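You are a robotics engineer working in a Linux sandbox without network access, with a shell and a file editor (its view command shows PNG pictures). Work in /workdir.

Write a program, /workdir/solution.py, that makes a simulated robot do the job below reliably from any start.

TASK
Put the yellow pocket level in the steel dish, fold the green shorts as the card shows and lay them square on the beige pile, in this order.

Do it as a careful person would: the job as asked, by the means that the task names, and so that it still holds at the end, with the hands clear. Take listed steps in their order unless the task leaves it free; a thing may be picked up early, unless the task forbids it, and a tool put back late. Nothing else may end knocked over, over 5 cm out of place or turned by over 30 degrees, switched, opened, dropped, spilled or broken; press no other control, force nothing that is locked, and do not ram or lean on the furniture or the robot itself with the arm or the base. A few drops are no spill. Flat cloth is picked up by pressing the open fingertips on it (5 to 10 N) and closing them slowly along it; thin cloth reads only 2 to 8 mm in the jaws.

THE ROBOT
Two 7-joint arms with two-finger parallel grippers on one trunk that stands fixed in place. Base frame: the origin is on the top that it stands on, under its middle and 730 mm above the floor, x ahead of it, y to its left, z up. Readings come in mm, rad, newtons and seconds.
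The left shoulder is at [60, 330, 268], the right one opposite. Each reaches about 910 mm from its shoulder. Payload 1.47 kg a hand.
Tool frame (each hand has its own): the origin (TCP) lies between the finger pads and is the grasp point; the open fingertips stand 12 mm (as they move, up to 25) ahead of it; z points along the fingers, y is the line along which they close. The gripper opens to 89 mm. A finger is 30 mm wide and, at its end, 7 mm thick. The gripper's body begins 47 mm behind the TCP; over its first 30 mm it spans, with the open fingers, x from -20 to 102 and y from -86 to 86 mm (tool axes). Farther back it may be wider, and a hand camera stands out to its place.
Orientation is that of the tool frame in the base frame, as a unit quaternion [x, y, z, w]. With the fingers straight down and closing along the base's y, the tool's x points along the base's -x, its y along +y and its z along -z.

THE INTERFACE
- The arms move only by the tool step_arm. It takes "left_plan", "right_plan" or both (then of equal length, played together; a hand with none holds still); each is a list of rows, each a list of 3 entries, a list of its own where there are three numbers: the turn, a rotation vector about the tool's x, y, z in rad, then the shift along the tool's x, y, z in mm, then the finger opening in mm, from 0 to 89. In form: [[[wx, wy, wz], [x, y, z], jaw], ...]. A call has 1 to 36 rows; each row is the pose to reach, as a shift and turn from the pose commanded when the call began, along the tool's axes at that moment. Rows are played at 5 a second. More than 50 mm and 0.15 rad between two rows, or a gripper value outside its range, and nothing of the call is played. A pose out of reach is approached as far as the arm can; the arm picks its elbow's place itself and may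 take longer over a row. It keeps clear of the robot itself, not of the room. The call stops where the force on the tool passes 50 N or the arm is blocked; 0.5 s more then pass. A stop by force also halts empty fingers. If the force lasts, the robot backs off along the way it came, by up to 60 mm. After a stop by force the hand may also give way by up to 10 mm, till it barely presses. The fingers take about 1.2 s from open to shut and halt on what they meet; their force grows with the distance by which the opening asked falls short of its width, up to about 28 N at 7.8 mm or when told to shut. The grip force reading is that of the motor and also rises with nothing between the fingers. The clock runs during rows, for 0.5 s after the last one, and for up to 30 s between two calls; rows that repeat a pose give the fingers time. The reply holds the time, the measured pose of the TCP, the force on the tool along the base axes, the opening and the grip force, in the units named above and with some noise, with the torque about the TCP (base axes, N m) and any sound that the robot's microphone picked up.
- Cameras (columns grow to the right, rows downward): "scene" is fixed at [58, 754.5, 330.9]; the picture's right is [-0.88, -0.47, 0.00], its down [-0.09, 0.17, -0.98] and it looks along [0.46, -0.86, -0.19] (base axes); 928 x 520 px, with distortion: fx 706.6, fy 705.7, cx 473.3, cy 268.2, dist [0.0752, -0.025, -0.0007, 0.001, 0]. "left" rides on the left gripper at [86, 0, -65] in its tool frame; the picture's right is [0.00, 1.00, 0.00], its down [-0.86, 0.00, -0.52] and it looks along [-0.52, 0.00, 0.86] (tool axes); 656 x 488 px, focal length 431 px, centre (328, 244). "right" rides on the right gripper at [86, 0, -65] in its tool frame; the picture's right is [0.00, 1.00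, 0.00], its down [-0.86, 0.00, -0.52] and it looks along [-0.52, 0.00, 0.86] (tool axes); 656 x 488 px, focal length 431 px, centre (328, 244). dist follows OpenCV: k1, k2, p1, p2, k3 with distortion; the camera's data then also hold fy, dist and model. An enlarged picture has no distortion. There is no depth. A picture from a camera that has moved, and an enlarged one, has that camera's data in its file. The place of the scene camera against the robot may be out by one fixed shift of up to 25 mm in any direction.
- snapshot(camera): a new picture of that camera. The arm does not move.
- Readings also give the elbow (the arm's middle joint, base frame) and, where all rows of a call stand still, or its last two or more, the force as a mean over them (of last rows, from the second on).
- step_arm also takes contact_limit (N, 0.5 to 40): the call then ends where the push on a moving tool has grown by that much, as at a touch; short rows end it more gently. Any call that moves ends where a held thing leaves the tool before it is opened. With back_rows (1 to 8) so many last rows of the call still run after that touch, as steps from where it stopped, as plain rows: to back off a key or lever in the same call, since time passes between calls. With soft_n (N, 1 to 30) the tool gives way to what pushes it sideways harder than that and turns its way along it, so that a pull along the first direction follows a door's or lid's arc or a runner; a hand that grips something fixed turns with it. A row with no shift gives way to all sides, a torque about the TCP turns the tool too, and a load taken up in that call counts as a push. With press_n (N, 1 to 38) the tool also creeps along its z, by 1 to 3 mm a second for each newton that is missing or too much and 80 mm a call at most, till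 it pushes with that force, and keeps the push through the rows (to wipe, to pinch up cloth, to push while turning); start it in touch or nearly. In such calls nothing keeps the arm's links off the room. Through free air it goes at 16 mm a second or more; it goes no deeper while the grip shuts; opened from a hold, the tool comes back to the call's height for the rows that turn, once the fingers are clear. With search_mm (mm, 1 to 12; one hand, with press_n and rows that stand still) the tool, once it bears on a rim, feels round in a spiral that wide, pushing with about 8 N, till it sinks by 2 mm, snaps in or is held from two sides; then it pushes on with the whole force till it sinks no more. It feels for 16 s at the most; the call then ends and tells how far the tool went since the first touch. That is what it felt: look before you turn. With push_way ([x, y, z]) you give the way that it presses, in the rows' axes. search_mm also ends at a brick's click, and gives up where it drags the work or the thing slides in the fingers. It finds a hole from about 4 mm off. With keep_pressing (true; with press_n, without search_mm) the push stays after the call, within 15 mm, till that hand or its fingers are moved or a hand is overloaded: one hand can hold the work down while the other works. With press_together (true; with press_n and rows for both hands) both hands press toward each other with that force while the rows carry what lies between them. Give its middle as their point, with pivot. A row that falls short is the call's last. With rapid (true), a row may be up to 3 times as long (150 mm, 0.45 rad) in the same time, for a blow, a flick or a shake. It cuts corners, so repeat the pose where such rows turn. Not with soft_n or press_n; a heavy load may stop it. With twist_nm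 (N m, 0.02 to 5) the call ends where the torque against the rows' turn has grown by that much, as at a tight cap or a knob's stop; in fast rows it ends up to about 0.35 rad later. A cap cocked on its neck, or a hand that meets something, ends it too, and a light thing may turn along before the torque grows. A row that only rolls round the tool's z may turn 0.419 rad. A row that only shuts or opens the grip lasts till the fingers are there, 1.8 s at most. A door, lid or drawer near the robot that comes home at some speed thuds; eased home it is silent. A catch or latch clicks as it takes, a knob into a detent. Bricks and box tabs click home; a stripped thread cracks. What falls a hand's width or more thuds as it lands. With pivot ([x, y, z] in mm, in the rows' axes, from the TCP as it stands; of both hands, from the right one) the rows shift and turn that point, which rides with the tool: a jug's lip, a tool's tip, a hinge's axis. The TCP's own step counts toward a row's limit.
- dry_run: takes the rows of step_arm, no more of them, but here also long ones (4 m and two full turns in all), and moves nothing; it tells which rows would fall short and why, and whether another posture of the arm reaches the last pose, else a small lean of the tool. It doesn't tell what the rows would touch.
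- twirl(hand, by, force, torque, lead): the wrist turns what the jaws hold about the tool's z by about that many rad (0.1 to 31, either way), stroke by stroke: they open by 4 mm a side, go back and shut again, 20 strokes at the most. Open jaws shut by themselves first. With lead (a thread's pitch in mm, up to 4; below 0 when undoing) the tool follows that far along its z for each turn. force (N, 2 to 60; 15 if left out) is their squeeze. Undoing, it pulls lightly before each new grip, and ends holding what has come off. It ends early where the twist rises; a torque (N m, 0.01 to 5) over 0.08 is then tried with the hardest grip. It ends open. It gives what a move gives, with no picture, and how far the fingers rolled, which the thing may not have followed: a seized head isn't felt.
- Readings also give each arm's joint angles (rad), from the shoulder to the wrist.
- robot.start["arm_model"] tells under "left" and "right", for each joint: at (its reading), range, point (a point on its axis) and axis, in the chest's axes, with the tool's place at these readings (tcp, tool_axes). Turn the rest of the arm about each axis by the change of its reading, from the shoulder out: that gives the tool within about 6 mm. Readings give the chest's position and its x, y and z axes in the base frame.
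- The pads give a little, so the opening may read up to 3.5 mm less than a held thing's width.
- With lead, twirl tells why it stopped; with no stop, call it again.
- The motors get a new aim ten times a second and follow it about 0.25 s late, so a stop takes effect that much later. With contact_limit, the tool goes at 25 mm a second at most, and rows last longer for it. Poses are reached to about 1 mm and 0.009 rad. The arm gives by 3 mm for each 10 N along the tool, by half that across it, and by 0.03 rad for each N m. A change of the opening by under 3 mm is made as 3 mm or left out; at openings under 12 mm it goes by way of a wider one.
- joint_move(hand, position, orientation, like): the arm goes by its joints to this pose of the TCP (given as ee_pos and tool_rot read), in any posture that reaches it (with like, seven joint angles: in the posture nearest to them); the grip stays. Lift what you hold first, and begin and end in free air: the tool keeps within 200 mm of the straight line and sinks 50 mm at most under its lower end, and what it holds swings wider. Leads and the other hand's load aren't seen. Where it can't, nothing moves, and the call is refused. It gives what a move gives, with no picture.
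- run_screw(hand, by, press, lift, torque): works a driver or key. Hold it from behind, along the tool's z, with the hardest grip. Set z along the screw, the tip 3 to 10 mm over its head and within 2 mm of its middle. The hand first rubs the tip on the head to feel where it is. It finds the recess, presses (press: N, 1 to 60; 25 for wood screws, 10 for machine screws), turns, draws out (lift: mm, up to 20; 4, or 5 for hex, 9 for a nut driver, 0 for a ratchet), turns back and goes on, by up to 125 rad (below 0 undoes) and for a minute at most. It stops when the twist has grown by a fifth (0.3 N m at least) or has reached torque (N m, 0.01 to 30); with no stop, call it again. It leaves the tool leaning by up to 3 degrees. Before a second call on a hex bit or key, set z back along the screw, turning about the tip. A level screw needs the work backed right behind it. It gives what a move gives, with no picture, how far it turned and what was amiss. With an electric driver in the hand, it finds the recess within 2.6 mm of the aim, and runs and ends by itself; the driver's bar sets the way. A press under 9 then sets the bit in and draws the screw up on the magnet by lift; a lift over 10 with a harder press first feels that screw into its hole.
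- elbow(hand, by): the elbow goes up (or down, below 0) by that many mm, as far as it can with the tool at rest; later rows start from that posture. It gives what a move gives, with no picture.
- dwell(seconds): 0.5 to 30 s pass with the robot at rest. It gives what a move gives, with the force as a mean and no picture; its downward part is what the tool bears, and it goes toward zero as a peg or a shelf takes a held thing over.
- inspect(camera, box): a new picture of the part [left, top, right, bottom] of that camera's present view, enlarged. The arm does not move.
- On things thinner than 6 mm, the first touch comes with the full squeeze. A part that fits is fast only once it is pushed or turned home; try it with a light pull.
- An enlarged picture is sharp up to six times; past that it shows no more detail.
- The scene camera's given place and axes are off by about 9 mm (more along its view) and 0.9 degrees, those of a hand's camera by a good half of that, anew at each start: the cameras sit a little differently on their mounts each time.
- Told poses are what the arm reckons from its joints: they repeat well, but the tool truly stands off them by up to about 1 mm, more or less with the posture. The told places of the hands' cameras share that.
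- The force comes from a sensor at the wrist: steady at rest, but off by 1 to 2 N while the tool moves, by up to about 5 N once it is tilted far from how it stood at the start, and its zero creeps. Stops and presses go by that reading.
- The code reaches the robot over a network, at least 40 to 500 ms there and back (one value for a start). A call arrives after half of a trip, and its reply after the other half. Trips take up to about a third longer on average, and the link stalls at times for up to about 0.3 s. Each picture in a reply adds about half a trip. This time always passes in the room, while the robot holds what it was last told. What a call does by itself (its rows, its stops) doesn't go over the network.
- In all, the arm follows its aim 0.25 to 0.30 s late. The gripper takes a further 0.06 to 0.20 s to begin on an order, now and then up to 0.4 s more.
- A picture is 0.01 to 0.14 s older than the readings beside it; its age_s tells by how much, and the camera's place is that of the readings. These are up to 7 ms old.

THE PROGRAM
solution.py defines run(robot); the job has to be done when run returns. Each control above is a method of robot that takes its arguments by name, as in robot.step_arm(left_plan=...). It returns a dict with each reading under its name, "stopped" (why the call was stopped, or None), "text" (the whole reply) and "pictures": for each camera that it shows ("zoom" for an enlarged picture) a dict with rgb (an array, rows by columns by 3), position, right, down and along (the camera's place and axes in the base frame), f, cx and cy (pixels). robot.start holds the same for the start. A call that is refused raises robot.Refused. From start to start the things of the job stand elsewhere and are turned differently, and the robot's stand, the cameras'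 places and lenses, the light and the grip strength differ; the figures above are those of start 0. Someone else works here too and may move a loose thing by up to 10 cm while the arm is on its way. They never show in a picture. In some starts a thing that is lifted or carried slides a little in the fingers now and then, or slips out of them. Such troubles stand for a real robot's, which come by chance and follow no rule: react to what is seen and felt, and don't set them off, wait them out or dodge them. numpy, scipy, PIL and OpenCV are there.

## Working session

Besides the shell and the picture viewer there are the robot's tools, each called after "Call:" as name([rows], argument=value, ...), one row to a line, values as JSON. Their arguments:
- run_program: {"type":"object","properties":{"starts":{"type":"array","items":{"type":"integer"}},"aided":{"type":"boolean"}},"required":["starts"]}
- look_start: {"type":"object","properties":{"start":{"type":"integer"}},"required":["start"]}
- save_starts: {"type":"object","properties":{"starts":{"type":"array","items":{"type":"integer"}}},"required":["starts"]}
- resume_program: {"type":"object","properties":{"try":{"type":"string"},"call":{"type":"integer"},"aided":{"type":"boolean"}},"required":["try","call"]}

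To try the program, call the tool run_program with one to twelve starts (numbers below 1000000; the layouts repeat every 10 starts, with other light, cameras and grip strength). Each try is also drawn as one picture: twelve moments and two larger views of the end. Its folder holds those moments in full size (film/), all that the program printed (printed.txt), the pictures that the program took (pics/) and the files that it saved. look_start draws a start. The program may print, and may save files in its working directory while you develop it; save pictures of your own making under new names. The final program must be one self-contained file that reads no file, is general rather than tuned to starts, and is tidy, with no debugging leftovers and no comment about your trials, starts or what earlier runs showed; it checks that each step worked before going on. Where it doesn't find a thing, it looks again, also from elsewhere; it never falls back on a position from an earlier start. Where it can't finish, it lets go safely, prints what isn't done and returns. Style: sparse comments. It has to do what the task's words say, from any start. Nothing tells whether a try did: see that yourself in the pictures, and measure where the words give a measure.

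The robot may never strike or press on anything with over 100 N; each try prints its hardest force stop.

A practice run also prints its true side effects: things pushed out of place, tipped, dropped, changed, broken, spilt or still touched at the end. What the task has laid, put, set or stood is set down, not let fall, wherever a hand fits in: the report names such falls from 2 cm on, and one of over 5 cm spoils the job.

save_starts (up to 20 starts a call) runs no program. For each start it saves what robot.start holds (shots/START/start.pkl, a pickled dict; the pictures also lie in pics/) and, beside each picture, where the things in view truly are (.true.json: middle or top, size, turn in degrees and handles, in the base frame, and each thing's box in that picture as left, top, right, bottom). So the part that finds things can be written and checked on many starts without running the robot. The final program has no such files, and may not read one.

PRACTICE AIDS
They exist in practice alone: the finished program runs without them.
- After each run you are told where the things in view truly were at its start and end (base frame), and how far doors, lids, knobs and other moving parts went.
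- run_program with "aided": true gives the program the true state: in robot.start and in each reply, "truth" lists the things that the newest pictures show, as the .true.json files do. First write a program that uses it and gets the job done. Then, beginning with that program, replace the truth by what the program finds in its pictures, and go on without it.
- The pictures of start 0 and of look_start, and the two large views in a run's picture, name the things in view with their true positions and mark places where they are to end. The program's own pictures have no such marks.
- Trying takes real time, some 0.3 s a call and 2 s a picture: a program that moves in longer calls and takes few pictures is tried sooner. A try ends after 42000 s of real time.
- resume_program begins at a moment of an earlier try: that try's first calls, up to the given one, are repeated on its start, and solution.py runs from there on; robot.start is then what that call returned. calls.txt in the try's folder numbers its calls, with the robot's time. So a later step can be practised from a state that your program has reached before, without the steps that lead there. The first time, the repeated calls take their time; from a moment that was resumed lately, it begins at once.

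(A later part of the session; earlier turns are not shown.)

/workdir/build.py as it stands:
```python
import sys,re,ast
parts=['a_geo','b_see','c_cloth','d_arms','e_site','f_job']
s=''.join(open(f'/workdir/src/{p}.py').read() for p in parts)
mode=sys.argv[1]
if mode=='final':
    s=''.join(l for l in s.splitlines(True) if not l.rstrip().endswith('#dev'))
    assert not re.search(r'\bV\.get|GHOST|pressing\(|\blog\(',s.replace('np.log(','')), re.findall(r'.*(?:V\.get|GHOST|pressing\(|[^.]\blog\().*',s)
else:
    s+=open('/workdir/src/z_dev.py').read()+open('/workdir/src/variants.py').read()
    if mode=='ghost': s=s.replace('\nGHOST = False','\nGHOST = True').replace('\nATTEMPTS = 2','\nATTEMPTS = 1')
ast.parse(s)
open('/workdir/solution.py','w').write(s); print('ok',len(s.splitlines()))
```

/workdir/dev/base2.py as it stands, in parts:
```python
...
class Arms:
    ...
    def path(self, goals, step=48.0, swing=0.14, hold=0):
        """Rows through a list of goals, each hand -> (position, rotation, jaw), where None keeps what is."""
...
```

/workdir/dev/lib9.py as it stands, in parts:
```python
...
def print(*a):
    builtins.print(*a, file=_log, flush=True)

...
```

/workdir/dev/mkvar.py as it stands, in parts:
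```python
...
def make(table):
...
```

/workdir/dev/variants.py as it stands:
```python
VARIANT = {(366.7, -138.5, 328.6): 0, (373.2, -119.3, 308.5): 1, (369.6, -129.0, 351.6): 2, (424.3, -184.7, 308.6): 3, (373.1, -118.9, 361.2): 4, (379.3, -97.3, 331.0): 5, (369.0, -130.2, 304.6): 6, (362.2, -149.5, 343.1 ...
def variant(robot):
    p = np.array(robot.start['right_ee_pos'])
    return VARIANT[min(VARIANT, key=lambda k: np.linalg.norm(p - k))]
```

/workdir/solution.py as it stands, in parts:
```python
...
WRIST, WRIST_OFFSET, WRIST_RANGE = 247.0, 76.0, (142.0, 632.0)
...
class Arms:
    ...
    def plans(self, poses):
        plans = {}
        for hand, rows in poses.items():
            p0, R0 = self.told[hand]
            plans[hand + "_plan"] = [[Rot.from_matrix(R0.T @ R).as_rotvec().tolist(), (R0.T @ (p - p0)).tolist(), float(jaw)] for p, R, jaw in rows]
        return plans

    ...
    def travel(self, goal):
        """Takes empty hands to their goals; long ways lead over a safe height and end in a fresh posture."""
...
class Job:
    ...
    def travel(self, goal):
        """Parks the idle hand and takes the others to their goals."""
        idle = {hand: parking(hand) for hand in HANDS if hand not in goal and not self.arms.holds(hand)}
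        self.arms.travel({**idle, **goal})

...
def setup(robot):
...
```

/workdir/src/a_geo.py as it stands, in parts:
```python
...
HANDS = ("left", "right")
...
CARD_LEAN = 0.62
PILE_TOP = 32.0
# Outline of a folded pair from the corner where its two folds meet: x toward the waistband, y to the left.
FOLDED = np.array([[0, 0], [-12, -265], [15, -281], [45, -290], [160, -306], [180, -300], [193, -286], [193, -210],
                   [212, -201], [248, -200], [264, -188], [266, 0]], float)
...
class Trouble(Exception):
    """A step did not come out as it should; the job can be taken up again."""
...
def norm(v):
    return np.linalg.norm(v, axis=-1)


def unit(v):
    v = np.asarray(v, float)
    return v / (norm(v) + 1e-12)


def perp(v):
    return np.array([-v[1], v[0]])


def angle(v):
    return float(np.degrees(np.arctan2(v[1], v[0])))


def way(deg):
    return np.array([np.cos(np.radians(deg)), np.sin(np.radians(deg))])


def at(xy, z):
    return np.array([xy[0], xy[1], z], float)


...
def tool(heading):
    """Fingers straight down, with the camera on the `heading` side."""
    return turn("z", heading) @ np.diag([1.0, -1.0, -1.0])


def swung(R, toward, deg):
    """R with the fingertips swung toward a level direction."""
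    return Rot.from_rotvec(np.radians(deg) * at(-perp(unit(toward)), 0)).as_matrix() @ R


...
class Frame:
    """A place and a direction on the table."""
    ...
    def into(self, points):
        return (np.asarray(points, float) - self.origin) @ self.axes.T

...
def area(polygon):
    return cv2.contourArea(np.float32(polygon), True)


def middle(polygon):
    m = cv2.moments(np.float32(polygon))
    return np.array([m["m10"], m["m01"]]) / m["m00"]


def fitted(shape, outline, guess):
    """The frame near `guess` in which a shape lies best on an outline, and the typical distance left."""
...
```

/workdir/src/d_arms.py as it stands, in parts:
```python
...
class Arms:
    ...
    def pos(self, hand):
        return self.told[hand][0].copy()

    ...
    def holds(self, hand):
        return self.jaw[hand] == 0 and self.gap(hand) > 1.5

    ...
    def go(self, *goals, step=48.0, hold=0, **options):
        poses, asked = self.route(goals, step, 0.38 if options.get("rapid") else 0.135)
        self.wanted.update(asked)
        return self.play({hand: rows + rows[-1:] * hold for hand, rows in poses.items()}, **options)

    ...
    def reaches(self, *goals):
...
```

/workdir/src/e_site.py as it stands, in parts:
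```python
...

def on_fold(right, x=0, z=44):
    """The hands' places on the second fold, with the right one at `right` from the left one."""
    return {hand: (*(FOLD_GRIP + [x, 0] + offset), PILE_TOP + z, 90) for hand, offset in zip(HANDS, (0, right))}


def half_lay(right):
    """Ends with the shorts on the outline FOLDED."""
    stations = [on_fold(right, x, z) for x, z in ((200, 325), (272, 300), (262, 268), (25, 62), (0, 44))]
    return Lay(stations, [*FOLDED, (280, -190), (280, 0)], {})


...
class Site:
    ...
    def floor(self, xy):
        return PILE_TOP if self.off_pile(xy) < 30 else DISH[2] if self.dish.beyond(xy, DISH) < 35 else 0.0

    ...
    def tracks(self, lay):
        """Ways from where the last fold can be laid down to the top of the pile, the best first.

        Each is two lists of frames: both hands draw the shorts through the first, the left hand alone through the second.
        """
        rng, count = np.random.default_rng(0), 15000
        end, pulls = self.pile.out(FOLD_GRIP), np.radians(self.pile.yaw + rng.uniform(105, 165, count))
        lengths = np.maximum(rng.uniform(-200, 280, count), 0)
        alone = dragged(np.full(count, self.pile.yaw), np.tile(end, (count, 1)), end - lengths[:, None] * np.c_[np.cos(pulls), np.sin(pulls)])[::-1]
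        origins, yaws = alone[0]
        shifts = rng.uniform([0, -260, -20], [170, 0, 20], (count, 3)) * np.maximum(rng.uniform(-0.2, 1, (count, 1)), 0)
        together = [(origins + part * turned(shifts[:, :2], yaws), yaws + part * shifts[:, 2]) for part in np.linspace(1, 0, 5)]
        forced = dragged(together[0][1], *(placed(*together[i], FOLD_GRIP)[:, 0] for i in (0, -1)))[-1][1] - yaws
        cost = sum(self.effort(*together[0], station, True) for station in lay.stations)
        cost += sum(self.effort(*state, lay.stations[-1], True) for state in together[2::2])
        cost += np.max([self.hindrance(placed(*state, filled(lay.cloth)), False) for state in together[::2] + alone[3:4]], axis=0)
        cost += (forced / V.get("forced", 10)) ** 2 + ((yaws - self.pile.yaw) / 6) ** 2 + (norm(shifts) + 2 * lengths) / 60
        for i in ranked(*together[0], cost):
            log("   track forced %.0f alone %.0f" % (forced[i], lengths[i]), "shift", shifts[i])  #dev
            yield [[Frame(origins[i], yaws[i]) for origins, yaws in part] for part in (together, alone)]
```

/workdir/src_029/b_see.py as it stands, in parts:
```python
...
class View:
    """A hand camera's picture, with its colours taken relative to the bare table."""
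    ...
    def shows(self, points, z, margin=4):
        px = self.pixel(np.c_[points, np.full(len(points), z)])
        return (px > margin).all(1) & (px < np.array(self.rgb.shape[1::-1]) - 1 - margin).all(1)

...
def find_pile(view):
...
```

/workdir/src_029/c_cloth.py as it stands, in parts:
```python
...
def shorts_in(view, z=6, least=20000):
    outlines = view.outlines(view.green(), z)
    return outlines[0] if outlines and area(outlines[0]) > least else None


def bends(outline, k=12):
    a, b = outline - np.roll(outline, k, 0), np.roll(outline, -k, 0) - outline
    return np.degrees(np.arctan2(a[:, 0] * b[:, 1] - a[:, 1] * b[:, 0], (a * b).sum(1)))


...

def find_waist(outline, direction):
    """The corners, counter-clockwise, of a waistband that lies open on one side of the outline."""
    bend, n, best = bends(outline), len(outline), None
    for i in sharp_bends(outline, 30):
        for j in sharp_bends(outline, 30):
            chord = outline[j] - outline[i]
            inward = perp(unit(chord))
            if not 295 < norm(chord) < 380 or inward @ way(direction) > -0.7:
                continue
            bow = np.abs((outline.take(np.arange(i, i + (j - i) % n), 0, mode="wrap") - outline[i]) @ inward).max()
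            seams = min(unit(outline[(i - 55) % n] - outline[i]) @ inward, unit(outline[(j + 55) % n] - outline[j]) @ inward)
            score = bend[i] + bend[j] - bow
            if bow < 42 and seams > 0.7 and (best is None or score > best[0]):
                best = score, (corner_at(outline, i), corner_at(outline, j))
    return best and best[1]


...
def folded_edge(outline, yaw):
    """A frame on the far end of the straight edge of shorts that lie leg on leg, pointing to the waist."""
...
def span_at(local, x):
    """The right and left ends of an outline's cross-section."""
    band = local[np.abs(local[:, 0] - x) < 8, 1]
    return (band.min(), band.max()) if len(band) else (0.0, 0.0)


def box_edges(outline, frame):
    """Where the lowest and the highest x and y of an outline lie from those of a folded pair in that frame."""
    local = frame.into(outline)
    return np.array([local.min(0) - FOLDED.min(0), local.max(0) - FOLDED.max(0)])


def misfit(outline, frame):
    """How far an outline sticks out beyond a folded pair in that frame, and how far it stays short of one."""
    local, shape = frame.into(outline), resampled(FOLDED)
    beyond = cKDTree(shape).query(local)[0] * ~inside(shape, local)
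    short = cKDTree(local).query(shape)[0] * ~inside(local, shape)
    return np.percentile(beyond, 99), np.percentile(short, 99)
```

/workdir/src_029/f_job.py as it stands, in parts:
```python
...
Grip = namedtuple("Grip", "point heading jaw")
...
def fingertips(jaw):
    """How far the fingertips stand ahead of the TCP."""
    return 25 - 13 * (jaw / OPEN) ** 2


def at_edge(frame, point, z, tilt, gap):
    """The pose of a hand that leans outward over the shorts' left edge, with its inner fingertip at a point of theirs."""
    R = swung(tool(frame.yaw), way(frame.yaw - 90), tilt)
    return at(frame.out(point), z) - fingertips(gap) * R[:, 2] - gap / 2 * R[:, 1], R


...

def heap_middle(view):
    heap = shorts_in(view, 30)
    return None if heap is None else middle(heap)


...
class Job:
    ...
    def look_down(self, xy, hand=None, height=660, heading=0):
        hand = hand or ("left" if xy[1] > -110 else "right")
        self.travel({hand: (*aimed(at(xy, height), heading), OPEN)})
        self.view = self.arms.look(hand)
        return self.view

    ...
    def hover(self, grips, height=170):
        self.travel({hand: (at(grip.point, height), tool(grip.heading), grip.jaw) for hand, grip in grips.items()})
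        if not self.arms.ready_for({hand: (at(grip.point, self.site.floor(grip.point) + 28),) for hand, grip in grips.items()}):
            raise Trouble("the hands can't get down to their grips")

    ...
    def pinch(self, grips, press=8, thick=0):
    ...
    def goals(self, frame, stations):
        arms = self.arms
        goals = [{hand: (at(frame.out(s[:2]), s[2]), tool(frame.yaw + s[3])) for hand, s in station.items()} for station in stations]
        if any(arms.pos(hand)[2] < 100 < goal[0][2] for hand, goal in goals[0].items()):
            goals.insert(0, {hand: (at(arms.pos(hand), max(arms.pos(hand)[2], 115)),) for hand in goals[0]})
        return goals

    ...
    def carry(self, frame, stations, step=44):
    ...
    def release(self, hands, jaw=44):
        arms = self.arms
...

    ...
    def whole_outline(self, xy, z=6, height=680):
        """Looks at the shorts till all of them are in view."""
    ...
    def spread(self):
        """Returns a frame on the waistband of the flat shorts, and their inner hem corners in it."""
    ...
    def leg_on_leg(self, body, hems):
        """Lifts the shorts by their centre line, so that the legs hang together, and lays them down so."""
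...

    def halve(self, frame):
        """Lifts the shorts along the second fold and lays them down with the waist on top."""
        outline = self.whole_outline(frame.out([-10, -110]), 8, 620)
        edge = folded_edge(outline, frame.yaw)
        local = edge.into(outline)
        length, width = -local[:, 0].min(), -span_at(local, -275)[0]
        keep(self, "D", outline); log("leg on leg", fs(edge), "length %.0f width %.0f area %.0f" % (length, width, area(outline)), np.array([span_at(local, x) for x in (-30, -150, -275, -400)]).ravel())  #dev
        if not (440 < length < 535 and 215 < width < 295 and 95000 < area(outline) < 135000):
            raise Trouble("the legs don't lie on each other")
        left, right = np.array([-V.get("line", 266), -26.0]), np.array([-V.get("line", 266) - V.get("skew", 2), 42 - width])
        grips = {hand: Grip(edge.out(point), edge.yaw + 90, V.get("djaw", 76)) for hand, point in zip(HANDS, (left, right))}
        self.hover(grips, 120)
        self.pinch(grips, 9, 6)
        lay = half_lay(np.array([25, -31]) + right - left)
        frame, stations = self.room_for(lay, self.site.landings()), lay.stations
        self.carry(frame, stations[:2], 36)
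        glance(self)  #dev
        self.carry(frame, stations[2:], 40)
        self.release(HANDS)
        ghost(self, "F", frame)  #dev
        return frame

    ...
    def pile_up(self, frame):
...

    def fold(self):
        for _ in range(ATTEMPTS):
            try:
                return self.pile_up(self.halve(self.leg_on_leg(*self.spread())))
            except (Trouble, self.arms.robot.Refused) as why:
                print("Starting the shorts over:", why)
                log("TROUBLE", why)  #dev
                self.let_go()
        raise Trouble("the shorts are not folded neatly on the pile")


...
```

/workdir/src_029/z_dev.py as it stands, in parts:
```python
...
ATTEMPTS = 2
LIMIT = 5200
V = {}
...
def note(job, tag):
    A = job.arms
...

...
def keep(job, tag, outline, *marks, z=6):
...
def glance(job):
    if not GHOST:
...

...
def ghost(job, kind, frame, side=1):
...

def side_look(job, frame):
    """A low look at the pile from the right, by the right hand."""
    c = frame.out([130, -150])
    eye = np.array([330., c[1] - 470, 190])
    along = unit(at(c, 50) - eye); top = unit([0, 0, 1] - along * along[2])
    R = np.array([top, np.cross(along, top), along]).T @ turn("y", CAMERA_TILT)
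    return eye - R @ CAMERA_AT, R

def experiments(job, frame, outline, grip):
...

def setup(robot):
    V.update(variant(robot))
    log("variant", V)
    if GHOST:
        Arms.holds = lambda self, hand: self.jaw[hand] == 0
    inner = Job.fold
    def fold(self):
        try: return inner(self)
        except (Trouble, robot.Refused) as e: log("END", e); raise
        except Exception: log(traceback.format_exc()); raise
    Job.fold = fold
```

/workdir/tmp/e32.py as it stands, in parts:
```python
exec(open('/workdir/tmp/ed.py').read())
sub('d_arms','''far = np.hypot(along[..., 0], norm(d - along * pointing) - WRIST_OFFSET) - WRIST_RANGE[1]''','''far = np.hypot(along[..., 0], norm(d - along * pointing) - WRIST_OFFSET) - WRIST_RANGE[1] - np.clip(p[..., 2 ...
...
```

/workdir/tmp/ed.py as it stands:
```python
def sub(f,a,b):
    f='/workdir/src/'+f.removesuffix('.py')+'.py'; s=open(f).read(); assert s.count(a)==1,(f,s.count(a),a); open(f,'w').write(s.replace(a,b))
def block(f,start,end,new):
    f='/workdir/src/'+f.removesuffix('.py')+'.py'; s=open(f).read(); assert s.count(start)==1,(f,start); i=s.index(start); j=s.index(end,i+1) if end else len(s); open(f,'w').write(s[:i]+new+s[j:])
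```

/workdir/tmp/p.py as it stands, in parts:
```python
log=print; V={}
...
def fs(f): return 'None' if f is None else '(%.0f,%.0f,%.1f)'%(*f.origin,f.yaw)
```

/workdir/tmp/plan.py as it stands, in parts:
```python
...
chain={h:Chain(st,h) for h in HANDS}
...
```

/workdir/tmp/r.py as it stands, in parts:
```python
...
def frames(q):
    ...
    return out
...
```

View /workdir/tmp/b.png

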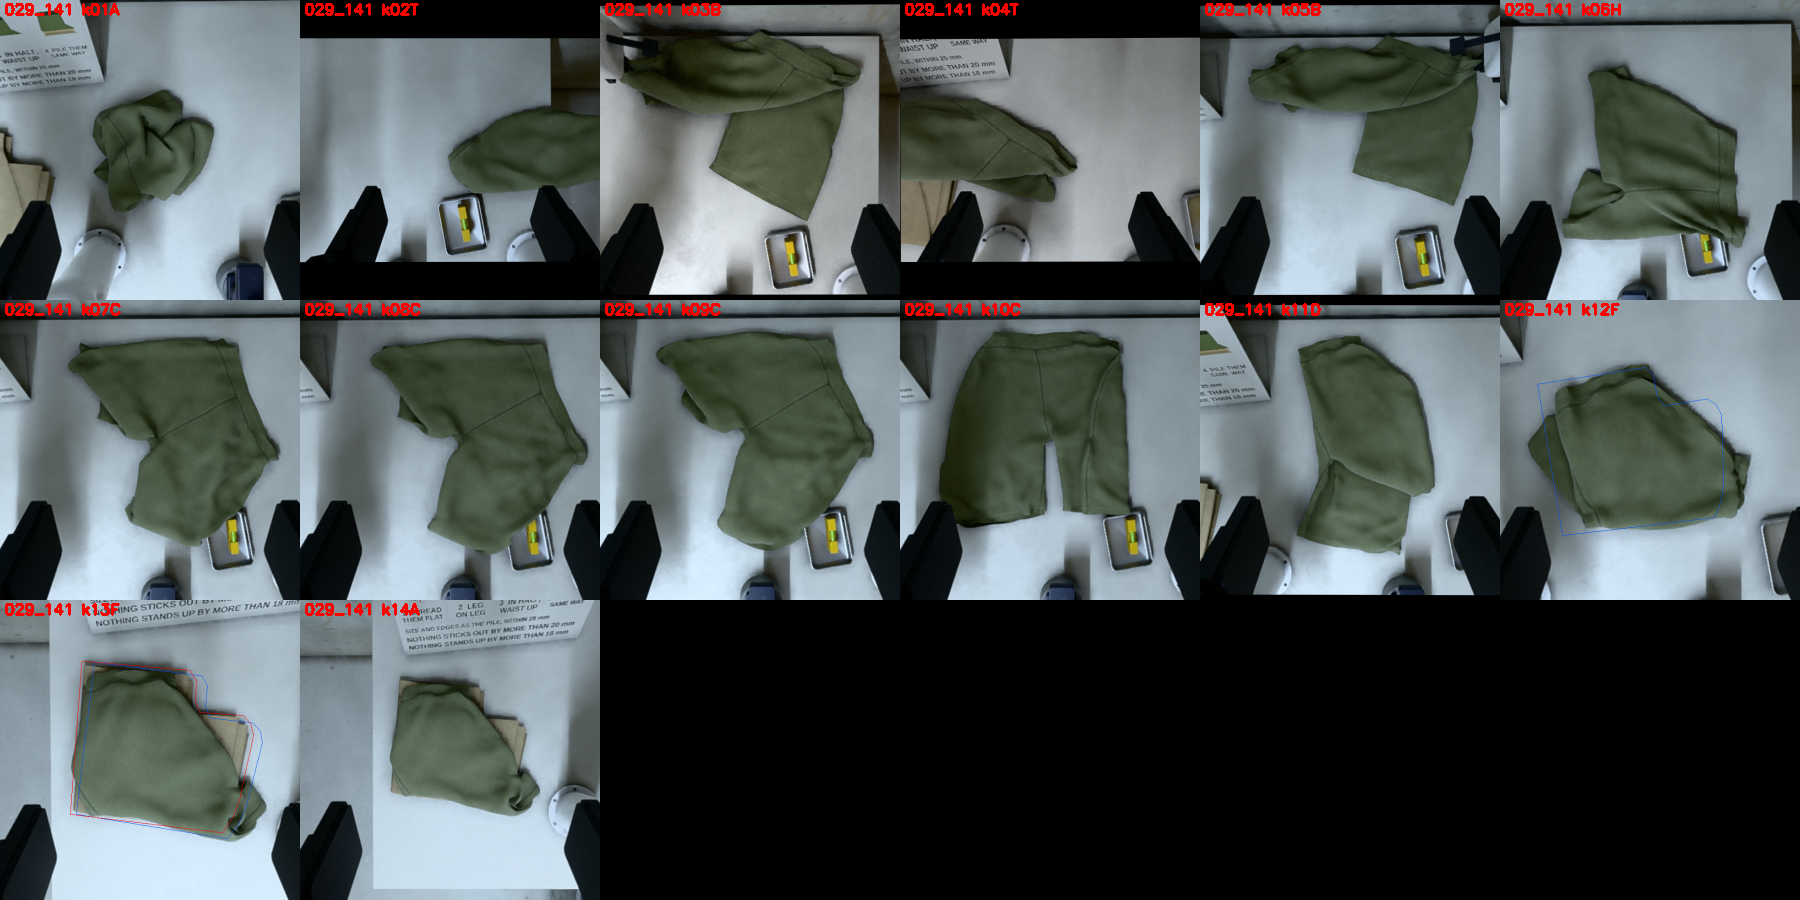

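```bash
cd /workdir; cat > tmp/e1.py <<'E'
exec(open('/workdir/tmp/ed.py').read())
sub('c_cloth','''def find_waist(outline, direction):
    """The corners, counter-clockwise, of a waistband that lies open on one side of the outline."""
    bend, n, best = bends(outline), len(outline), None
''','''def bow(outline, i, j):
    """How far the outline between two of its points lies inside their chord."""
    part = outline.take(np.arange(i, i + (j - i) % len(outline) + 1), 0, mode="wrap")
    return (part - outline[i]) @ perp(unit(outline[j] - outline[i]))


def crotch(outline):
    """The way in which the gap between the legs opens, if one shows."""
    hull = np.sort(cv2.convexHull(np.float32(outline), returnPoints=False).ravel())
    i, j = max(zip(hull, np.roll(hull, -1)), key=lambda ends: bow(outline, *ends).max())
    return perp(unit(outline[i] - outline[j])) if bow(outline, i, j).max() > 85 else None


def find_waist(outline, direction):
    """The corners, counter-clockwise, of a waistband that lies open on one side of the outline."""
    bend, n, legs, best = bends(outline), len(outline), crotch(outline), None
''')
sub('c_cloth','''inward @ way(direction) > -0.7:''','''inward @ way(direction) > -0.7 or legs is not None and inward @ legs < 0.72:''')
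sub('c_cloth','''            bow = np.abs((outline.take(np.arange(i, i + (j - i) % n), 0, mode="wrap") - outline[i]) @ inward).max()
''','''            sag = np.abs(bow(outline, i, j)).max()
''')
sub('c_cloth','score = bend[i] + bend[j] - bow\n            if bow < 42','score = bend[i] + bend[j] - sag\n            if sag < 42')
block('f_job','def at_edge(','def heap_middle','')
block('f_job','    def halve(self, frame):','    def fold(self):','''    def take_fold(self, frame):
        """Pinches the shorts at both ends of the second fold, and tells where the right hand is from the left one."""
        outline = self.whole_outline(frame.out([-10, -110]), 8, 620)
        edge = folded_edge(outline, frame.yaw)
        local = edge.into(outline)
        length, width = -local[:, 0].min(), -span_at(local, -275)[0]
        keep(self, "D", outline); log("leg on leg", fs(edge), "length %.0f width %.0f area %.0f" % (length, width, area(outline)), np.array([span_at(local, x) for x in (-30, -150, -275, -400)]).ravel())  #dev
        if not (440 < length < 512 and 225 < width < 295 and 95000 < area(outline) < 135000 and abs(span_at(local, -400)[1]) < 50):
            raise Trouble("the legs don't lie on each other")
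        left, right = np.array([-V.get("line", 266), -26.0]), np.array([-V.get("line", 266) - V.get("skew", 7), V.get("rin", 42) - width])
        grips = {hand: Grip(edge.out(point), edge.yaw + 90, V.get("djaw", 76)) for hand, point in zip(HANDS, (left, right))}
        self.hover(grips, 120)
        self.pinch(grips, 9, 6)
        return right - left

    def halve(self, frame):
        """Lets the shorts hang from the second fold, lays them down with the waist on top and draws them square on the pile."""
        arms, site = self.arms, self.site
        site.pile = find_pile(self.look_down(site.pile.out(middle(FOLDED)), "left", 560 + PILE_TOP)) or site.pile
        lay = half_lay(self.take_fold(frame))
        arms.go({hand: (at(arms.pos(hand), lay.stations[0][hand][2]),) for hand in HANDS}, step=40)
        held = lay.stations[-1]
        tracks = list(site.tracks(lay))
        together, alone = next((track for track in tracks
                                if arms.reaches(*self.goals(track[0][0], lay.stations), *self.goals(track[0][-1], [held]))), tracks[0])
        log("track", *map(fs, (together[0], alone[0], site.pile)))  #dev
        self.carry(together[0], lay.stations[:2], 32)
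        glance(self)  #dev
        self.carry(together[0], lay.stations[2:], 36)
        if norm(together[0].origin - alone[0].origin) > 6:  #dev
            glance(self)  #dev
        self.draw(together, held)
        if norm(alone[0].origin - site.pile.origin) > 3:
            arms.go({"right": (at(arms.pos("right"), site.floor(arms.pos("right")[:2]) + HOLD),)})
            self.release(["right"])
            glance(self)  #dev
            arms.go({"right": (at(arms.pos("right") - 120 * unit(arms.pos("right") - arms.chain["right"].shoulder), 200),)})
            self.draw(alone, {"left": held["left"]})
        self.release([hand for hand in HANDS if arms.holds(hand)])
        ghost(self, "F", site.pile)  #dev
        frame, outline = self.folded_pose(site.pile, PILE_TOP + 12)
        experiments(self, frame, outline)  #dev

    def draw(self, frames, station):
        self.arms.go(*(self.goals(frame, [station])[0] for frame in frames[1:]), step=20, hold=1)
        note(self, "drawn")  #dev
        if not all(self.arms.holds(hand) for hand in station):
            raise Trouble("the cloth slipped out of the fingers")

    def folded_pose(self, guess, z):
        outline = self.whole_outline(guess.out(middle(FOLDED)), z, 560)
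        frame, miss = fitted(FOLDED, outline, guess)
        frame = Frame(frame.out(box_edges(outline, frame).mean(0)), frame.yaw)
        keep(self, "F", outline, frame.out(FOLDED), self.site.pile.out(FOLDED), z=z); log("folded", fs(frame), "miss %.1f" % miss, "own", np.array(misfit(outline, frame)), "pile", fs(self.site.pile), np.array(misfit(outline, self.site.pile)), "offset", self.site.pile.into(frame.origin), "box", box_edges(outline, frame).ravel(), "on pile", box_edges(outline, self.site.pile).ravel())  #dev
        if miss > 14:
            raise Trouble("the folded shorts are out of shape")
        return frame, outline

''')
sub('f_job','self.pile_up(self.halve(self.leg_on_leg(*self.spread())))','self.halve(self.leg_on_leg(*self.spread()))')
sub('a_geo','''PILE_TOP = 32.0
''','''PILE_TOP = 32.0
HOLD = 44.0
''')
sub('e_site','def on_fold(right, x=0, z=44):','def on_fold(right, x, z):')
sub('e_site','(25, 62), (0, 44))]','(25, 62), (0, HOLD))]')
sub('e_site','lengths = np.maximum(rng.uniform(-200, 280, count), 0)','lengths = rng.uniform(20, 280, count) * (rng.random(count) < 0.6)')
sub('e_site','''np.maximum(rng.uniform(-0.2, 1, (count, 1)), 0)''','''rng.uniform(0.1, 1, (count, 1)) * (rng.random((count, 1)) < 0.85)''')
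block('z_dev','def side_look','def setup','''def experiments(job, frame, outline):
    site, A = job.site, job.arms
    z = PILE_TOP + 12
    glance(job)
    def pose(spot, h, heading, jaw, toward=90, tilt=0):
        R = swung(tool(frame.yaw + heading), way(frame.yaw + toward), tilt)
        return {"left": (at(frame.out(spot), PILE_TOP + h) - fingertips(jaw) * R[:, 2], R, jaw)}
    local = frame.into(outline)
    for kind in V.get("after", "p"):
        job.hover({"left": Grip(frame.out([200, -100]), frame.yaw, 20)}, 140)
        if kind == "p":
            tip = local[np.argmax(local @ way(-25))]
            for spot, heading, jaw in ((tip + [-16, 16], 0, 30), ([14, -235], 0, 50), ([16, -36], 0, 40), ([246, -30], 0, 40), ([140, -265], 0, 40)):
                log("PAT", spot)
                A.go(pose(spot, 70, heading, jaw), pose(spot, 25, heading, jaw), pose(spot, V.get("ph", 12), heading, jaw), hold=2)
                note(job, "pat"); A.go(pose(spot, 70, heading, jaw)); glance(job)
        frame, outline = job.folded_pose(frame, z)

''')
E
python3 tmp/e1.py; python3 tmp/plan3.py 0123456789 "[dict(lean=36,forced=10)]" | cut -c1-200
cat > tmp/t1.py <<'E'
exec(open('/workdir/tmp/p.py').read())
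import re
for d in sorted(glob.glob('/workdir/runs/029_*')):
    out=[]
    for f in sorted(glob.glob(d+'/k*[HCB].png')):
        im=cv2.imread(f); n=im.shape[0]
        v=View(dict(rgb=im[:,:,::-1],right=[0,-1,0],down=[-1,0,0],along=[0,0,-1],position=np.array([0,0,1100.]),f=1000,cx=n/2,cy=n/2))
        o=shorts_in(v,0)
        if o is None: continue
        c=crotch(o); w=next(filter(None,(find_waist(o,a) for a in (0,-35,35,180))),None)
        out.append('%s:%s/%s'%(f[-7:-4],'-' if c is None else '%.0f'%angle(c),'-' if not w else '%.0f'%angle(perp(w[1].point-w[0].point))))
    print(d[-3:],*out)
E
python3 tmp/t1.py
```

```text
{'lean': 36, 'forced': 10}
L 0cost 0.0    track forced 0 alone 0 shift [ 0. -0. -0.] offset [0. 0.] yaws [-4. -4. -4.] lean [1. 0. 0.] right end [228. 179.] 1.7s
L 1cost 7.7    track forced 0 alone 128 shift [ 0. -0.  0.] offset [  52. -119.] yaws [ 3.  3. -5.] lean [45. 40. 10.] right end [198. 407.] 1.6s
L 2cost 1.9    track forced 0 alone 21 shift [ 0. -0.  0.] offset [ 11. -17.] yaws [-13. -13. -14.] lean [31. 28. 15.] right end [204. 424.] 1.9s
L 3cost 2.7    track forced -3 alone 0 shift [  4.6 -23.   -1. ] offset [  5. -23.] yaws [-8. -7. -7.] lean [40. 36. 21.] right end [237. 441.] 1.8s
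L 4cost 7.9    track forced -16 alone 79 shift [ 32.  -73.  -12.7] offset [  91. -124.] yaws [ 9. 21. 24.] lean [45. 41. 21.] right end [208. 447.] 1.9s
L 5cost 5.0    track forced -16 alone 0 shift [ 10.3 -26.2 -13.7] offset [ 10. -26.] yaws [ 3. 17. 17.] lean [49. 45. 23.] right end [270. 438.] 1.6s
L 6cost 10.0    track forced 0 alone 244 shift [ 0. -0.  0.] offset [ 142. -200.] yaws [-2. -2. -8.] lean [22. 18.  0.] right end [206. 311.] 1.5s
L 7cost 2.0    track forced 0 alone 21 shift [ 0. -0.  0.] offset [ 11. -17.] yaws [-3. -3. -4.] lean [40. 37. 13.] right end [206. 415.] 1.5s
L 8cost 0.1    track forced 0 alone 0 shift [ 0. -0. -0.] offset [0. 0.] yaws [0. 0. 0.] lean [18. 14.  0.] right end [261. 237.] 1.6s
L 9cost 1.6    track forced -3 alone 0 shift [ 1.8 -6.6 -2.2] offset [ 2. -7.] yaws [ 8. 10. 10.] lean [49. 45. 11.] right end [208. 407.] 2.1s
140 03B:153/- 04H:-/-144 05C:129/132
141 03B:136/- 05B:142/- 06H:-/149 07C:112/115 08C:109/109 09C:110/110 10C:-176/175
142 03B:155/- 04H:177/173 05C:171/173
143 03B:121/- 04H:178/-168 05C:-171/- 07B:131/153 08H:-176/180
144 03B:128/- 04H:-180/-167 05C:179/175
145 03B:141/- 04H:170/-168 05C:168/175 06C:114/-
146 03B:139/- 04H:180/- 06B:145/- 07H:177/-
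147 03B:128/- 04H:173/-171 05C:-162/-172
148 03B:156/- 04H:-/-166 05C:149/151
149 03B:149/- 04H:-165/-163 05C:174/174
153 03B:126/- 04H:160/170 05C:-177/-179
154 03B:133/- 04H:176/-171
```

```bash
cd /workdir; for s in 140 142 143 144 147; do grep -h "^==" runs/029_start$s/log.txt | awk '{printf "%s %s %s | ", $2,$3,$4}'; echo; done
cat > tmp/e1.py <<'E'
exec(open('/workdir/tmp/ed.py').read())
sub('e_site','(norm(shifts) + 2 * lengths) / 60','(norm(shifts) + 2 * lengths) / 60 + (lengths > 0)')
E
python3 tmp/e1.py
```

```text
k01A t=62.3 real=152 | k02T t=90.9 real=757 | k03B t=121.5 real=1691 | k04H t=159.4 real=2700 | k05C t=204.5 real=3726 | k06D t=256.9 real=4663 | k07F t=296.3 real=5662 | k08F t=320.8 real=6345 | k09F t=335.9 real=6471 | k10A t=338.4 real=6478 | 
k01A t=65.5 real=162 | k02T t=92.3 real=636 | k03B t=121.3 real=1414 | k04H t=153.6 real=2257 | k05C t=191.3 real=3162 | k06D t=241.8 real=3989 | k07F t=277.9 real=4770 | k08F t=301.2 real=5436 | k09F t=315.8 real=5593 | k10F t=341.4 real=6005 | 
k01A t=61.4 real=151 | k02T t=87.7 real=594 | k03B t=115.4 real=1386 | k04H t=146.4 real=2076 | k05C t=185.4 real=3011 | k06T t=211.2 real=3611 | k07B t=240.3 real=4581 | k08H t=296.9 real=6345 | k09A t=299.0 real=6352 | 
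k01A t=59.5 real=155 | k02T t=85.4 real=646 | k03B t=111.9 real=1412 | k04H t=146.6 real=2344 | k05C t=184.1 real=3303 | k06D t=237.3 real=4123 | k07F t=274.4 real=4938 | k08F t=297.2 real=5556 | k09A t=299.4 real=5563 | 
k01A t=58.0 real=139 | k02T t=85.9 real=652 | k03B t=118.9 real=1726 | k04H t=149.1 real=2520 | k05C t=192.1 real=3508 | k06D t=255.4 real=4644 | k07F t=293.4 real=5453 | k08F t=314.9 real=6140 | k09A t=317.2 real=6205 | 
```

Call:
save_starts(starts=[160,161,162,163,164,165,166,167,168,169,175,176])

```text
shots/160: start.pkl, pics/000_scene.true.json, pics/000_right.true.json, pics/000_left.true.json
shots/161: start.pkl, pics/000_scene.true.json, pics/000_right.true.json, pics/000_left.true.json
shots/162: start.pkl, pics/000_scene.true.json, pics/000_right.true.json, pics/000_left.true.json
shots/163: start.pkl, pics/000_scene.true.json, pics/000_right.true.json, pics/000_left.true.json
shots/164: start.pkl, pics/000_scene.true.json, pics/000_right.true.json, pics/000_left.true.json
shots/165: start.pkl, pics/000_scene.true.json, pics/000_right.true.json, pics/000_left.true.json
shots/166: start.pkl, pics/000_scene.true.json, pics/000_right.true.json, pics/000_left.true.json
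shots/167: start.pkl, pics/000_scene.true.json, pics/000_right.true.json, pics/000_left.true.json
shots/168: start.pkl, pics/000_scene.true.json, pics/000_right.true.json, pics/000_left.true.json
shots/169: start.pkl, pics/000_scene.true.json, pics/000_right.true.json, pics/000_left.true.json
shots/175: start.pkl, pics/000_scene.true.json, pics/000_right.true.json, pics/000_left.true.json
shots/176: start.pkl, pics/000_scene.true.json, pics/000_right.true.json, pics/000_left.true.json
```

```bash
cd /workdir; cat > tmp/v32.py <<'E'
import sys; sys.path.insert(0,'/workdir/dev'); from mkvar import make
make({160:dict(ph=12),161:dict(ph=12),162:dict(ph=8,rin=34),163:dict(ph=12),164:dict(ph=12),165:dict(ph=8),166:dict(ph=12),167:dict(ph=8,rin=34),168:dict(ph=16),169:dict(ph=12),
175:dict(lean=20,forced=14,ph=12),176:dict(ph=8,rin=34)})
E
python3 tmp/v32.py; sed -i 's/^LIMIT = 5200/LIMIT = 4300/' src/z_dev.py; python3 build.py ghost
```

```text
closest 37.529988009590426 12
ok 1488
```

Call:
run_program(starts=[160,161,162,163,164,165,166,167,169], aided=true)

```text
start 160: the program ran to its end; ended at 101 s after 52 calls; force stops 0; side effects: none; picture: runs/033_start160/film.png
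truly, at the start (base frame, mm): yellow pocket level middle [279.0, -401.0, 16.0], turned 145.0 degrees; steel dish top [407.0, -601.0, 4.0], turned -113.0 degrees; green work shorts middle [326.0, -117.0, 27.0], its own corners (two of the hem, then the upper outer ends) [[300.0, -87.0, 1.0], [252.0, -182.0, 1.0], [446.0, -187.0, 2.0], [377.0, -58.0, 1.0]], the middle of its top edge [436.0, -36.0, 1.0], 24% lying open; folding card middle [612.0, 145.0, 130.0], turned -95.0 degrees; folded beige shorts middle [345.0, 255.0, 24.0], turned -95.0 degrees; steel dish middle [407.0, -601.0, 10.0], turned -113.0 degrees; folded beige shorts middle [325.0, 249.0, 8.0], turned -97.0 degrees
truly, at the end (base frame, mm): yellow pocket level middle [412.0, -612.0, 20.0], turned 155.0 degrees; steel dish top [408.0, -601.0, 4.0], turned -113.0 degrees; green work shorts middle [326.0, -117.0, 27.0], its own corners (two of the hem, then the upper outer ends) [[300.0, -87.0, 1.0], [252.0, -182.0, 1.0], [446.0, -187.0, 2.0], [377.0, -58.0, 1.0]], the middle of its top edge [436.0, -36.0, 1.0], 24% lying open; folding card middle [612.0, 145.0, 130.0], turned -95.0 degrees; folded beige shorts middle [345.0, 255.0, 24.0], turned -95.0 degrees; folded beige shorts middle [325.0, 249.0, 8.0], turned -97.0 degrees
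Starting the shorts over: the hands were held up
Not done: the shorts are not folded neatly on the pile

start 161: the program ran to its end; ended at 100 s after 58 calls; force stops 0; side effects: none; picture: runs/033_start161/film.png
truly, at the start (base frame, mm): yellow pocket level middle [373.0, -72.0, 16.0], turned -42.0 degrees; steel dish top [140.0, -159.0, 4.0], turned -80.0 degrees; green work shorts middle [303.0, 218.0, 27.0], its own corners (two of the hem, then the upper outer ends) [[271.0, 243.0, 1.0], [242.0, 140.0, 1.0], [433.0, 172.0, 2.0], [341.0, 286.0, 1.0]], the middle of its top edge [395.0, 318.0, 1.0], 24% lying open; steel dish middle [140.0, -159.0, 10.0], turned -80.0 degrees; folding card middle [542.0, 535.0, 130.0], turned -85.0 degrees
truly, at the end (base frame, mm): yellow pocket level middle [154.0, -170.0, 20.0], turned 9.0 degrees; steel dish top [140.0, -159.0, 4.0], turned -80.0 degrees; green work shorts middle [303.0, 218.0, 27.0], its own corners (two of the hem, then the upper outer ends) [[271.0, 243.0, 1.0], [242.0, 140.0, 1.0], [433.0, 172.0, 2.0], [341.0, 286.0, 1.0]], the middle of its top edge [395.0, 318.0, 1.0], 24% lying open; folding card middle [542.0, 535.0, 130.0], turned -85.0 degrees; folded beige shorts middle [227.0, 604.0, 24.0], turned -95.0 degrees; folded beige shorts middle [207.0, 599.0, 8.0], turned -98.0 degrees
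Starting the shorts over: the hands were held up
Not done: the shorts are not folded neatly on the pile

start 162: the program ran to its end; ended at 92 s after 62 calls; force stops 0; side effects: none; picture: runs/033_start162/film.png
truly, at the start (base frame, mm): yellow pocket level middle [344.0, -123.0, 16.0], turned -94.0 degrees; steel dish top [266.0, -310.0, 4.0], turned -64.0 degrees; green work shorts middle [338.0, 153.0, 27.0], its own corners (two of the hem, then the upper outer ends) [[308.0, 180.0, 1.0], [273.0, 79.0, 1.0], [465.0, 99.0, 2.0], [381.0, 219.0, 1.0]], the middle of its top edge [436.0, 248.0, 1.0], 24% lying open; steel dish middle [266.0, -310.0, 10.0], turned -64.0 degrees
truly, at the end (base frame, mm): yellow pocket level middle [273.0, -319.0, 20.0], turned -155.0 degrees; steel dish top [266.0, -310.0, 4.0], turned -64.0 degrees; green work shorts middle [338.0, 153.0, 27.0], its own corners (two of the hem, then the upper outer ends) [[308.0, 180.0, 1.0], [273.0, 79.0, 1.0], [465.0, 99.0, 2.0], [381.0, 219.0, 1.0]], the middle of its top edge [436.0, 248.0, 1.0], 24% lying open; folded beige shorts middle [326.0, 499.0, 24.0], turned -104.0 degrees; folded beige shorts middle [313.0, 501.0, 8.0], turned -107.0 degrees; folding card middle [626.0, 422.0, 130.0], turned -94.0 degrees
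Starting the shorts over: the hands were held up
Not done: the shorts are not folded neatly on the pile

start 163: the program ran to its end; ended at 88 s after 58 calls; force stops 0; side effects: none; picture: runs/033_start163/film.png
truly, at the start (base frame, mm): yellow pocket level middle [227.0, -83.0, 16.0], turned 154.0 degrees; steel dish top [318.0, -234.0, 4.0], turned -178.0 degrees; green work shorts middle [294.0, 156.0, 27.0], its own corners (two of the hem, then the upper outer ends) [[269.0, 187.0, 1.0], [220.0, 92.0, 1.0], [413.0, 85.0, 2.0], [346.0, 215.0, 1.0]], the middle of its top edge [405.0, 236.0, 1.0], 24% lying open; steel dish middle [318.0, -234.0, 10.0], turned -178.0 degrees; folding card middle [622.0, 508.0, 130.0], turned -87.0 degrees
truly, at the end (base frame, mm): yellow pocket level middle [317.0, -226.0, 20.0], turned -90.0 degrees; steel dish top [318.0, -234.0, 4.0], turned -178.0 degrees; green work shorts middle [294.0, 156.0, 27.0], its own corners (two of the hem, then the upper outer ends) [[269.0, 187.0, 1.0], [220.0, 92.0, 1.0], [413.0, 85.0, 2.0], [346.0, 215.0, 1.0]], the middle of its top edge [405.0, 236.0, 1.0], 24% lying open; folded beige shorts middle [355.0, 509.0, 24.0], turned -98.0 degrees; folded beige shorts middle [337.0, 506.0, 8.0], turned -100.0 degrees
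Starting the shorts over: the hands were held up
Not done: the shorts are not folded neatly on the pile

start 164: the program ran to its end; ended at 94 s after 58 calls; force stops 0; side effects: none; picture: runs/033_start164/film.png
truly, at the start (base frame, mm): yellow pocket level middle [241.0, -124.0, 16.0], turned 55.0 degrees; steel dish top [386.0, -208.0, 4.0], turned -106.0 degrees; green work shorts middle [293.0, 217.0, 27.0], its own corners (two of the hem, then the upper outer ends) [[263.0, 243.0, 1.0], [228.0, 143.0, 1.0], [420.0, 162.0, 2.0], [336.0, 282.0, 1.0]], the middle of its top edge [391.0, 311.0, 1.0], 24% lying open; steel dish middle [386.0, -208.0, 10.0], turned -106.0 degrees
truly, at the end (base frame, mm): yellow pocket level middle [390.0, -213.0, 20.0], turned -15.0 degrees; steel dish top [386.0, -208.0, 4.0], turned -106.0 degrees; green work shorts middle [293.0, 217.0, 27.0], its own corners (two of the hem, then the upper outer ends) [[263.0, 243.0, 1.0], [228.0, 143.0, 1.0], [420.0, 162.0, 2.0], [336.0, 282.0, 1.0]], the middle of its top edge [391.0, 311.0, 1.0], 24% lying open; folding card middle [561.0, 528.0, 130.0], turned -87.0 degrees; folded beige shorts middle [202.0, 597.0, 24.0], turned -67.0 degrees; steel dish middle [386.0, -208.0, 10.0], turned -106.0 degrees; folded beige shorts middle [181.0, 593.0, 8.0], turned -70.0 degrees
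Starting the shorts over: the hands were held up
Not done: the shorts are not folded neatly on the pile

start 165: the program ran to its end; ended at 104 s after 59 calls; force stops 0; side effects: none; picture: runs/033_start165/film.png
truly, at the start (base frame, mm): yellow pocket level middle [417.0, -161.0, 16.0], turned 72.0 degrees; steel dish top [186.0, -99.0, 4.0], turned 114.0 degrees; green work shorts middle [339.0, 149.0, 27.0], its own corners (two of the hem, then the upper outer ends) [[314.0, 179.0, 1.0], [264.0, 85.0, 1.0], [458.0, 76.0, 2.0], [392.0, 206.0, 1.0]], the middle of its top edge [450.0, 227.0, 1.0], 24% lying open; steel dish middle [186.0, -99.0, 10.0], turned 114.0 degrees; folding card middle [645.0, 479.0, 130.0], turned -91.0 degrees
truly, at the end (base frame, mm): yellow pocket level middle [194.0, -104.0, 20.0], turned 25.0 degrees; steel dish top [186.0, -99.0, 4.0], turned 114.0 degrees; green work shorts middle [339.0, 149.0, 27.0], its own corners (two of the hem, then the upper outer ends) [[314.0, 179.0, 1.0], [264.0, 85.0, 1.0], [458.0, 76.0, 2.0], [392.0, 206.0, 1.0]], the middle of its top edge [450.0, 227.0, 1.0], 24% lying open; steel dish middle [186.0, -99.0, 10.0], turned 114.0 degrees; folded beige shorts middle [355.0, 545.0, 24.0], turned -73.0 degrees; folded beige shorts middle [338.0, 538.0, 8.0], turned -75.0 degrees
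Starting the shorts over: the hands were held up
Not done: the shorts are not folded neatly on the pile

start 166: the program ran to its end; ended at 84 s after 58 calls; force stops 0; side effects: none; picture: runs/033_start166/film.png
truly, at the start (base frame, mm): yellow pocket level middle [276.0, -66.0, 16.0], turned -144.0 degrees; steel dish top [323.0, -267.0, 4.0], turned -109.0 degrees; green work shorts middle [302.0, 158.0, 27.0], its own corners (two of the hem, then the upper outer ends) [[271.0, 183.0, 1.0], [240.0, 81.0, 1.0], [432.0, 109.0, 2.0], [342.0, 224.0, 1.0]], the middle of its top edge [396.0, 256.0, 1.0], 24% lying open; steel dish middle [323.0, -267.0, 10.0], turned -109.0 degrees; folding card middle [570.0, 542.0, 130.0], turned -92.0 degrees
truly, at the end (base frame, mm): yellow pocket level middle [329.0, -274.0, 20.0], turned 160.0 degrees; steel dish top [323.0, -267.0, 4.0], turned -109.0 degrees; green work shorts middle [302.0, 158.0, 27.0], its own corners (two of the hem, then the upper outer ends) [[271.0, 183.0, 1.0], [240.0, 81.0, 1.0], [432.0, 109.0, 2.0], [342.0, 224.0, 1.0]], the middle of its top edge [396.0, 256.0, 1.0], 24% lying open; folding card middle [570.0, 542.0, 130.0], turned -92.0 degrees; folded beige shorts middle [182.0, 597.0, 24.0], turned -98.0 degrees; folded beige shorts middle [164.0, 594.0, 8.0], turned -101.0 degrees
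Starting the shorts over: the hands were held up
Not done: the shorts are not folded neatly on the pile

start 167: the program ran to its end; ended at 95 s after 57 calls; force stops 0; side effects: none; picture: runs/033_start167/film.png
truly, at the start (base frame, mm): yellow pocket level middle [198.0, -185.0, 16.0], turned -168.0 degrees; steel dish top [331.0, -230.0, 4.0], turned -153.0 degrees; green work shorts middle [361.0, 179.0, 27.0], its own corners (two of the hem, then the upper outer ends) [[331.0, 205.0, 1.0], [298.0, 104.0, 1.0], [490.0, 128.0, 2.0], [403.0, 245.0, 1.0]], the middle of its top edge [457.0, 275.0, 1.0], 24% lying open; steel dish middle [331.0, -230.0, 10.0], turned -153.0 degrees
truly, at the end (base frame, mm): yellow pocket level middle [342.0, -242.0, 20.0], turned 115.0 degrees; steel dish top [331.0, -230.0, 4.0], turned -153.0 degrees; green work shorts middle [361.0, 179.0, 27.0], its own corners (two of the hem, then the upper outer ends) [[331.0, 205.0, 1.0], [298.0, 104.0, 1.0], [490.0, 128.0, 2.0], [403.0, 245.0, 1.0]], the middle of its top edge [457.0, 275.0, 1.0], 24% lying open; folded beige shorts middle [310.0, 507.0, 24.0], turned -94.0 degrees; folded beige shorts middle [289.0, 501.0, 8.0], turned -97.0 degrees
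Starting the shorts over: the hands were held up
Not done: the shorts are not folded neatly on the pile

start 169: the program ran to its end; ended at 111 s after 76 calls; force stops 0; side effects: none; picture: runs/033_start169/film.png
truly, at the start (base frame, mm): yellow pocket level middle [61.0, -172.0, 16.0], turned 145.0 degrees; steel dish top [313.0, -265.0, 4.0], turned -80.0 degrees; green work shorts middle [316.0, 119.0, 27.0], its own corners (two of the hem, then the upper outer ends) [[280.0, 135.0, 1.0], [277.0, 29.0, 1.0], [454.0, 106.0, 2.0], [337.0, 194.0, 1.0]], the middle of its top edge [381.0, 239.0, 1.0], 24% lying open; steel dish middle [313.0, -265.0, 10.0], turned -80.0 degrees; folding card middle [616.0, 419.0, 130.0], turned -86.0 degrees
truly, at the end (base frame, mm): yellow pocket level middle [326.0, -269.0, 20.0], turned 10.0 degrees; steel dish top [313.0, -265.0, 4.0], turned -80.0 degrees; green work shorts middle [316.0, 119.0, 27.0], its own corners (two of the hem, then the upper outer ends) [[280.0, 135.0, 1.0], [277.0, 29.0, 1.0], [454.0, 106.0, 2.0], [337.0, 194.0, 1.0]], the middle of its top edge [381.0, 239.0, 1.0], 24% lying open; folded beige shorts middle [306.0, 510.0, 24.0], turned -81.0 degrees; folded beige shorts middle [291.0, 500.0, 8.0], turned -83.0 degrees; folding card middle [616.0, 419.0, 130.0], turned -86.0 degrees
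Starting the shorts over: the hands were held up
Not done: the shorts are not folded neatly on the pile
```

```bash
cd /workdir; for s in 160 162 166; do echo == $s; grep -v "   q \|      T" runs/033_start$s/log.txt | tail -12 | cut -c1-330; done
```

```text
== 160
   dish score 0.110
level (411,-616,153.9) dish (410,-604,160.0) [-38.4 -28. ]
== k01A t=72.7 real=224 area 58040
   q
   place [ 290. -315.] 0 cost 0.0
   !! None right hand out of reach, approached as far as the arm can: row 13 (row 13: the arm is stretched; short by 9.0 mm and 0.017 rad)
   carried t=89.5 real=268 | r [291, -38, 617] g0.0 F[0.3, -0.1, -0.4]
TROUBLE the hands were held up
   q
   place [425. -15.] 48 cost 2.9
   carried t=95.9 real=285 | r [359, -92, 125] g0.0 F[0.2, 0.0, -0.2]
END the shorts are not folded neatly on the pile
== 162
   ?? right hand would fall short: row 4, 5, 6 (row 4: the arm is stretched; short by 13.0 mm and 0.017 rad; another posture of the arm reaches the last pose)
   place [395. -75.] 8 cost 1.1
   ?? right hand would fall short: row 3, 4, 5, 6 (row 3: the arm is stretched; short by 7.0 mm and 0.0 rad; another posture of the arm reaches the last pose)
   place [ 365. -135.] 40 cost 1.1
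   ?? right hand would fall short: row 5 (row 5: the arm is stretched; short by 11.0 mm and 0.017 rad; another posture of the arm reaches the last pose)
   !! None right hand out of reach, approached as far as the arm can: row 10 (row 10: the arm is stretched; short by 12.0 mm and 0.017 rad)
   carried t=82.3 real=265 | r [326, 129, 498] g0.0 F[0.0, 0.2, -0.1]
TROUBLE the hands were held up
   q
   place [455. 195.] 32 cost 1.4
   carried t=87.2 real=279 | r [370, 142, 125] g0.0 F[0.1, 0.1, 0.4]
END the shorts are not folded neatly on the pile
== 166
   ?? right hand would fall short: row 3, 4, 5, 6, 7 (row 3: the arm is stretched; short by 5.0 mm and 0.0 rad; another posture of the arm reaches the last pose)
   place [485. -60.] 16 cost 1.5
   ?? right hand would fall short: row 3, 4, 5, 6 (row 3: the arm is stretched; short by 13.0 mm and 0.017 rad; another posture of the arm reaches the last pose)
   place [455. -15.] 24 cost 1.6
   ?? right hand would fall short: row 3, 4, 5, 6, 7 (row 3: the arm is stretched; short by 4.0 mm and 0.0 rad; another posture of the arm reaches the last pose)
   !! None right hand out of reach, approached as far as the arm can: row 8 (row 8: the arm is stretched; short by 5.0 mm and 0.0 rad)
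   carried t=74.2 real=247 | r [372, 147, 455] g0.0 F[-1.1, -1.3, 1.0]
TROUBLE the hands were held up
   q
   place [440. 255.] 40 cost 1.8
   carried t=79.5 real=262 | r [363, 189, 123] g0.0 F[-0.2, 0.5, -0.2]
END the shorts are not folded neatly on the pile
```

```bash
cd /workdir; python3 build.py dev; cat >> solution.py <<'E'

def run(robot):
    setup(robot)
    job = Job(robot); A = job.arms; ch = A.chain["right"]
    job.travel({"left": (np.array([300., 640, 400]), tool(0), 10), "right": (np.array([420., 100, 350]), tool(90), 10)})
    for bearing, heading in ((60, 90), (45, 0)):
      job.travel({"right": (at(ch.shoulder[:2] + 560 * way(bearing), 350), tool(heading), 10)})
      for z in (76, 200, 330, 480, 620):
        out = []
        for lean in (0, 20, 35, 50):
            R = swung(tool(heading), way(bearing), lean); lo, hi = 380, 1000
            for _ in range(7):
                r = (lo + hi) / 2; p = at(ch.shoulder[:2] + r * way(bearing), z)
                text = robot.dry_run(**A.plans({"right": [(at(ch.shoulder[:2] + 520 * way(bearing), z), R, 10), (p, R, 10)]}))["text"]
                lo, hi = (lo, r) if "short" in text else (r, hi)
            p = at(ch.shoulder[:2] + lo * way(bearing), z); d = p - WRIST * R[:, 2] - ch.shoulder; al = d @ R[:, 2]
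            out.append("%.0f (%.0f)" % (lo, np.hypot(al, norm(d - al * R[:, 2]) - WRIST_OFFSET) - WRIST_RANGE[1]))
        print(bearing, z, *out)
E
```

```text
ok 1488
```

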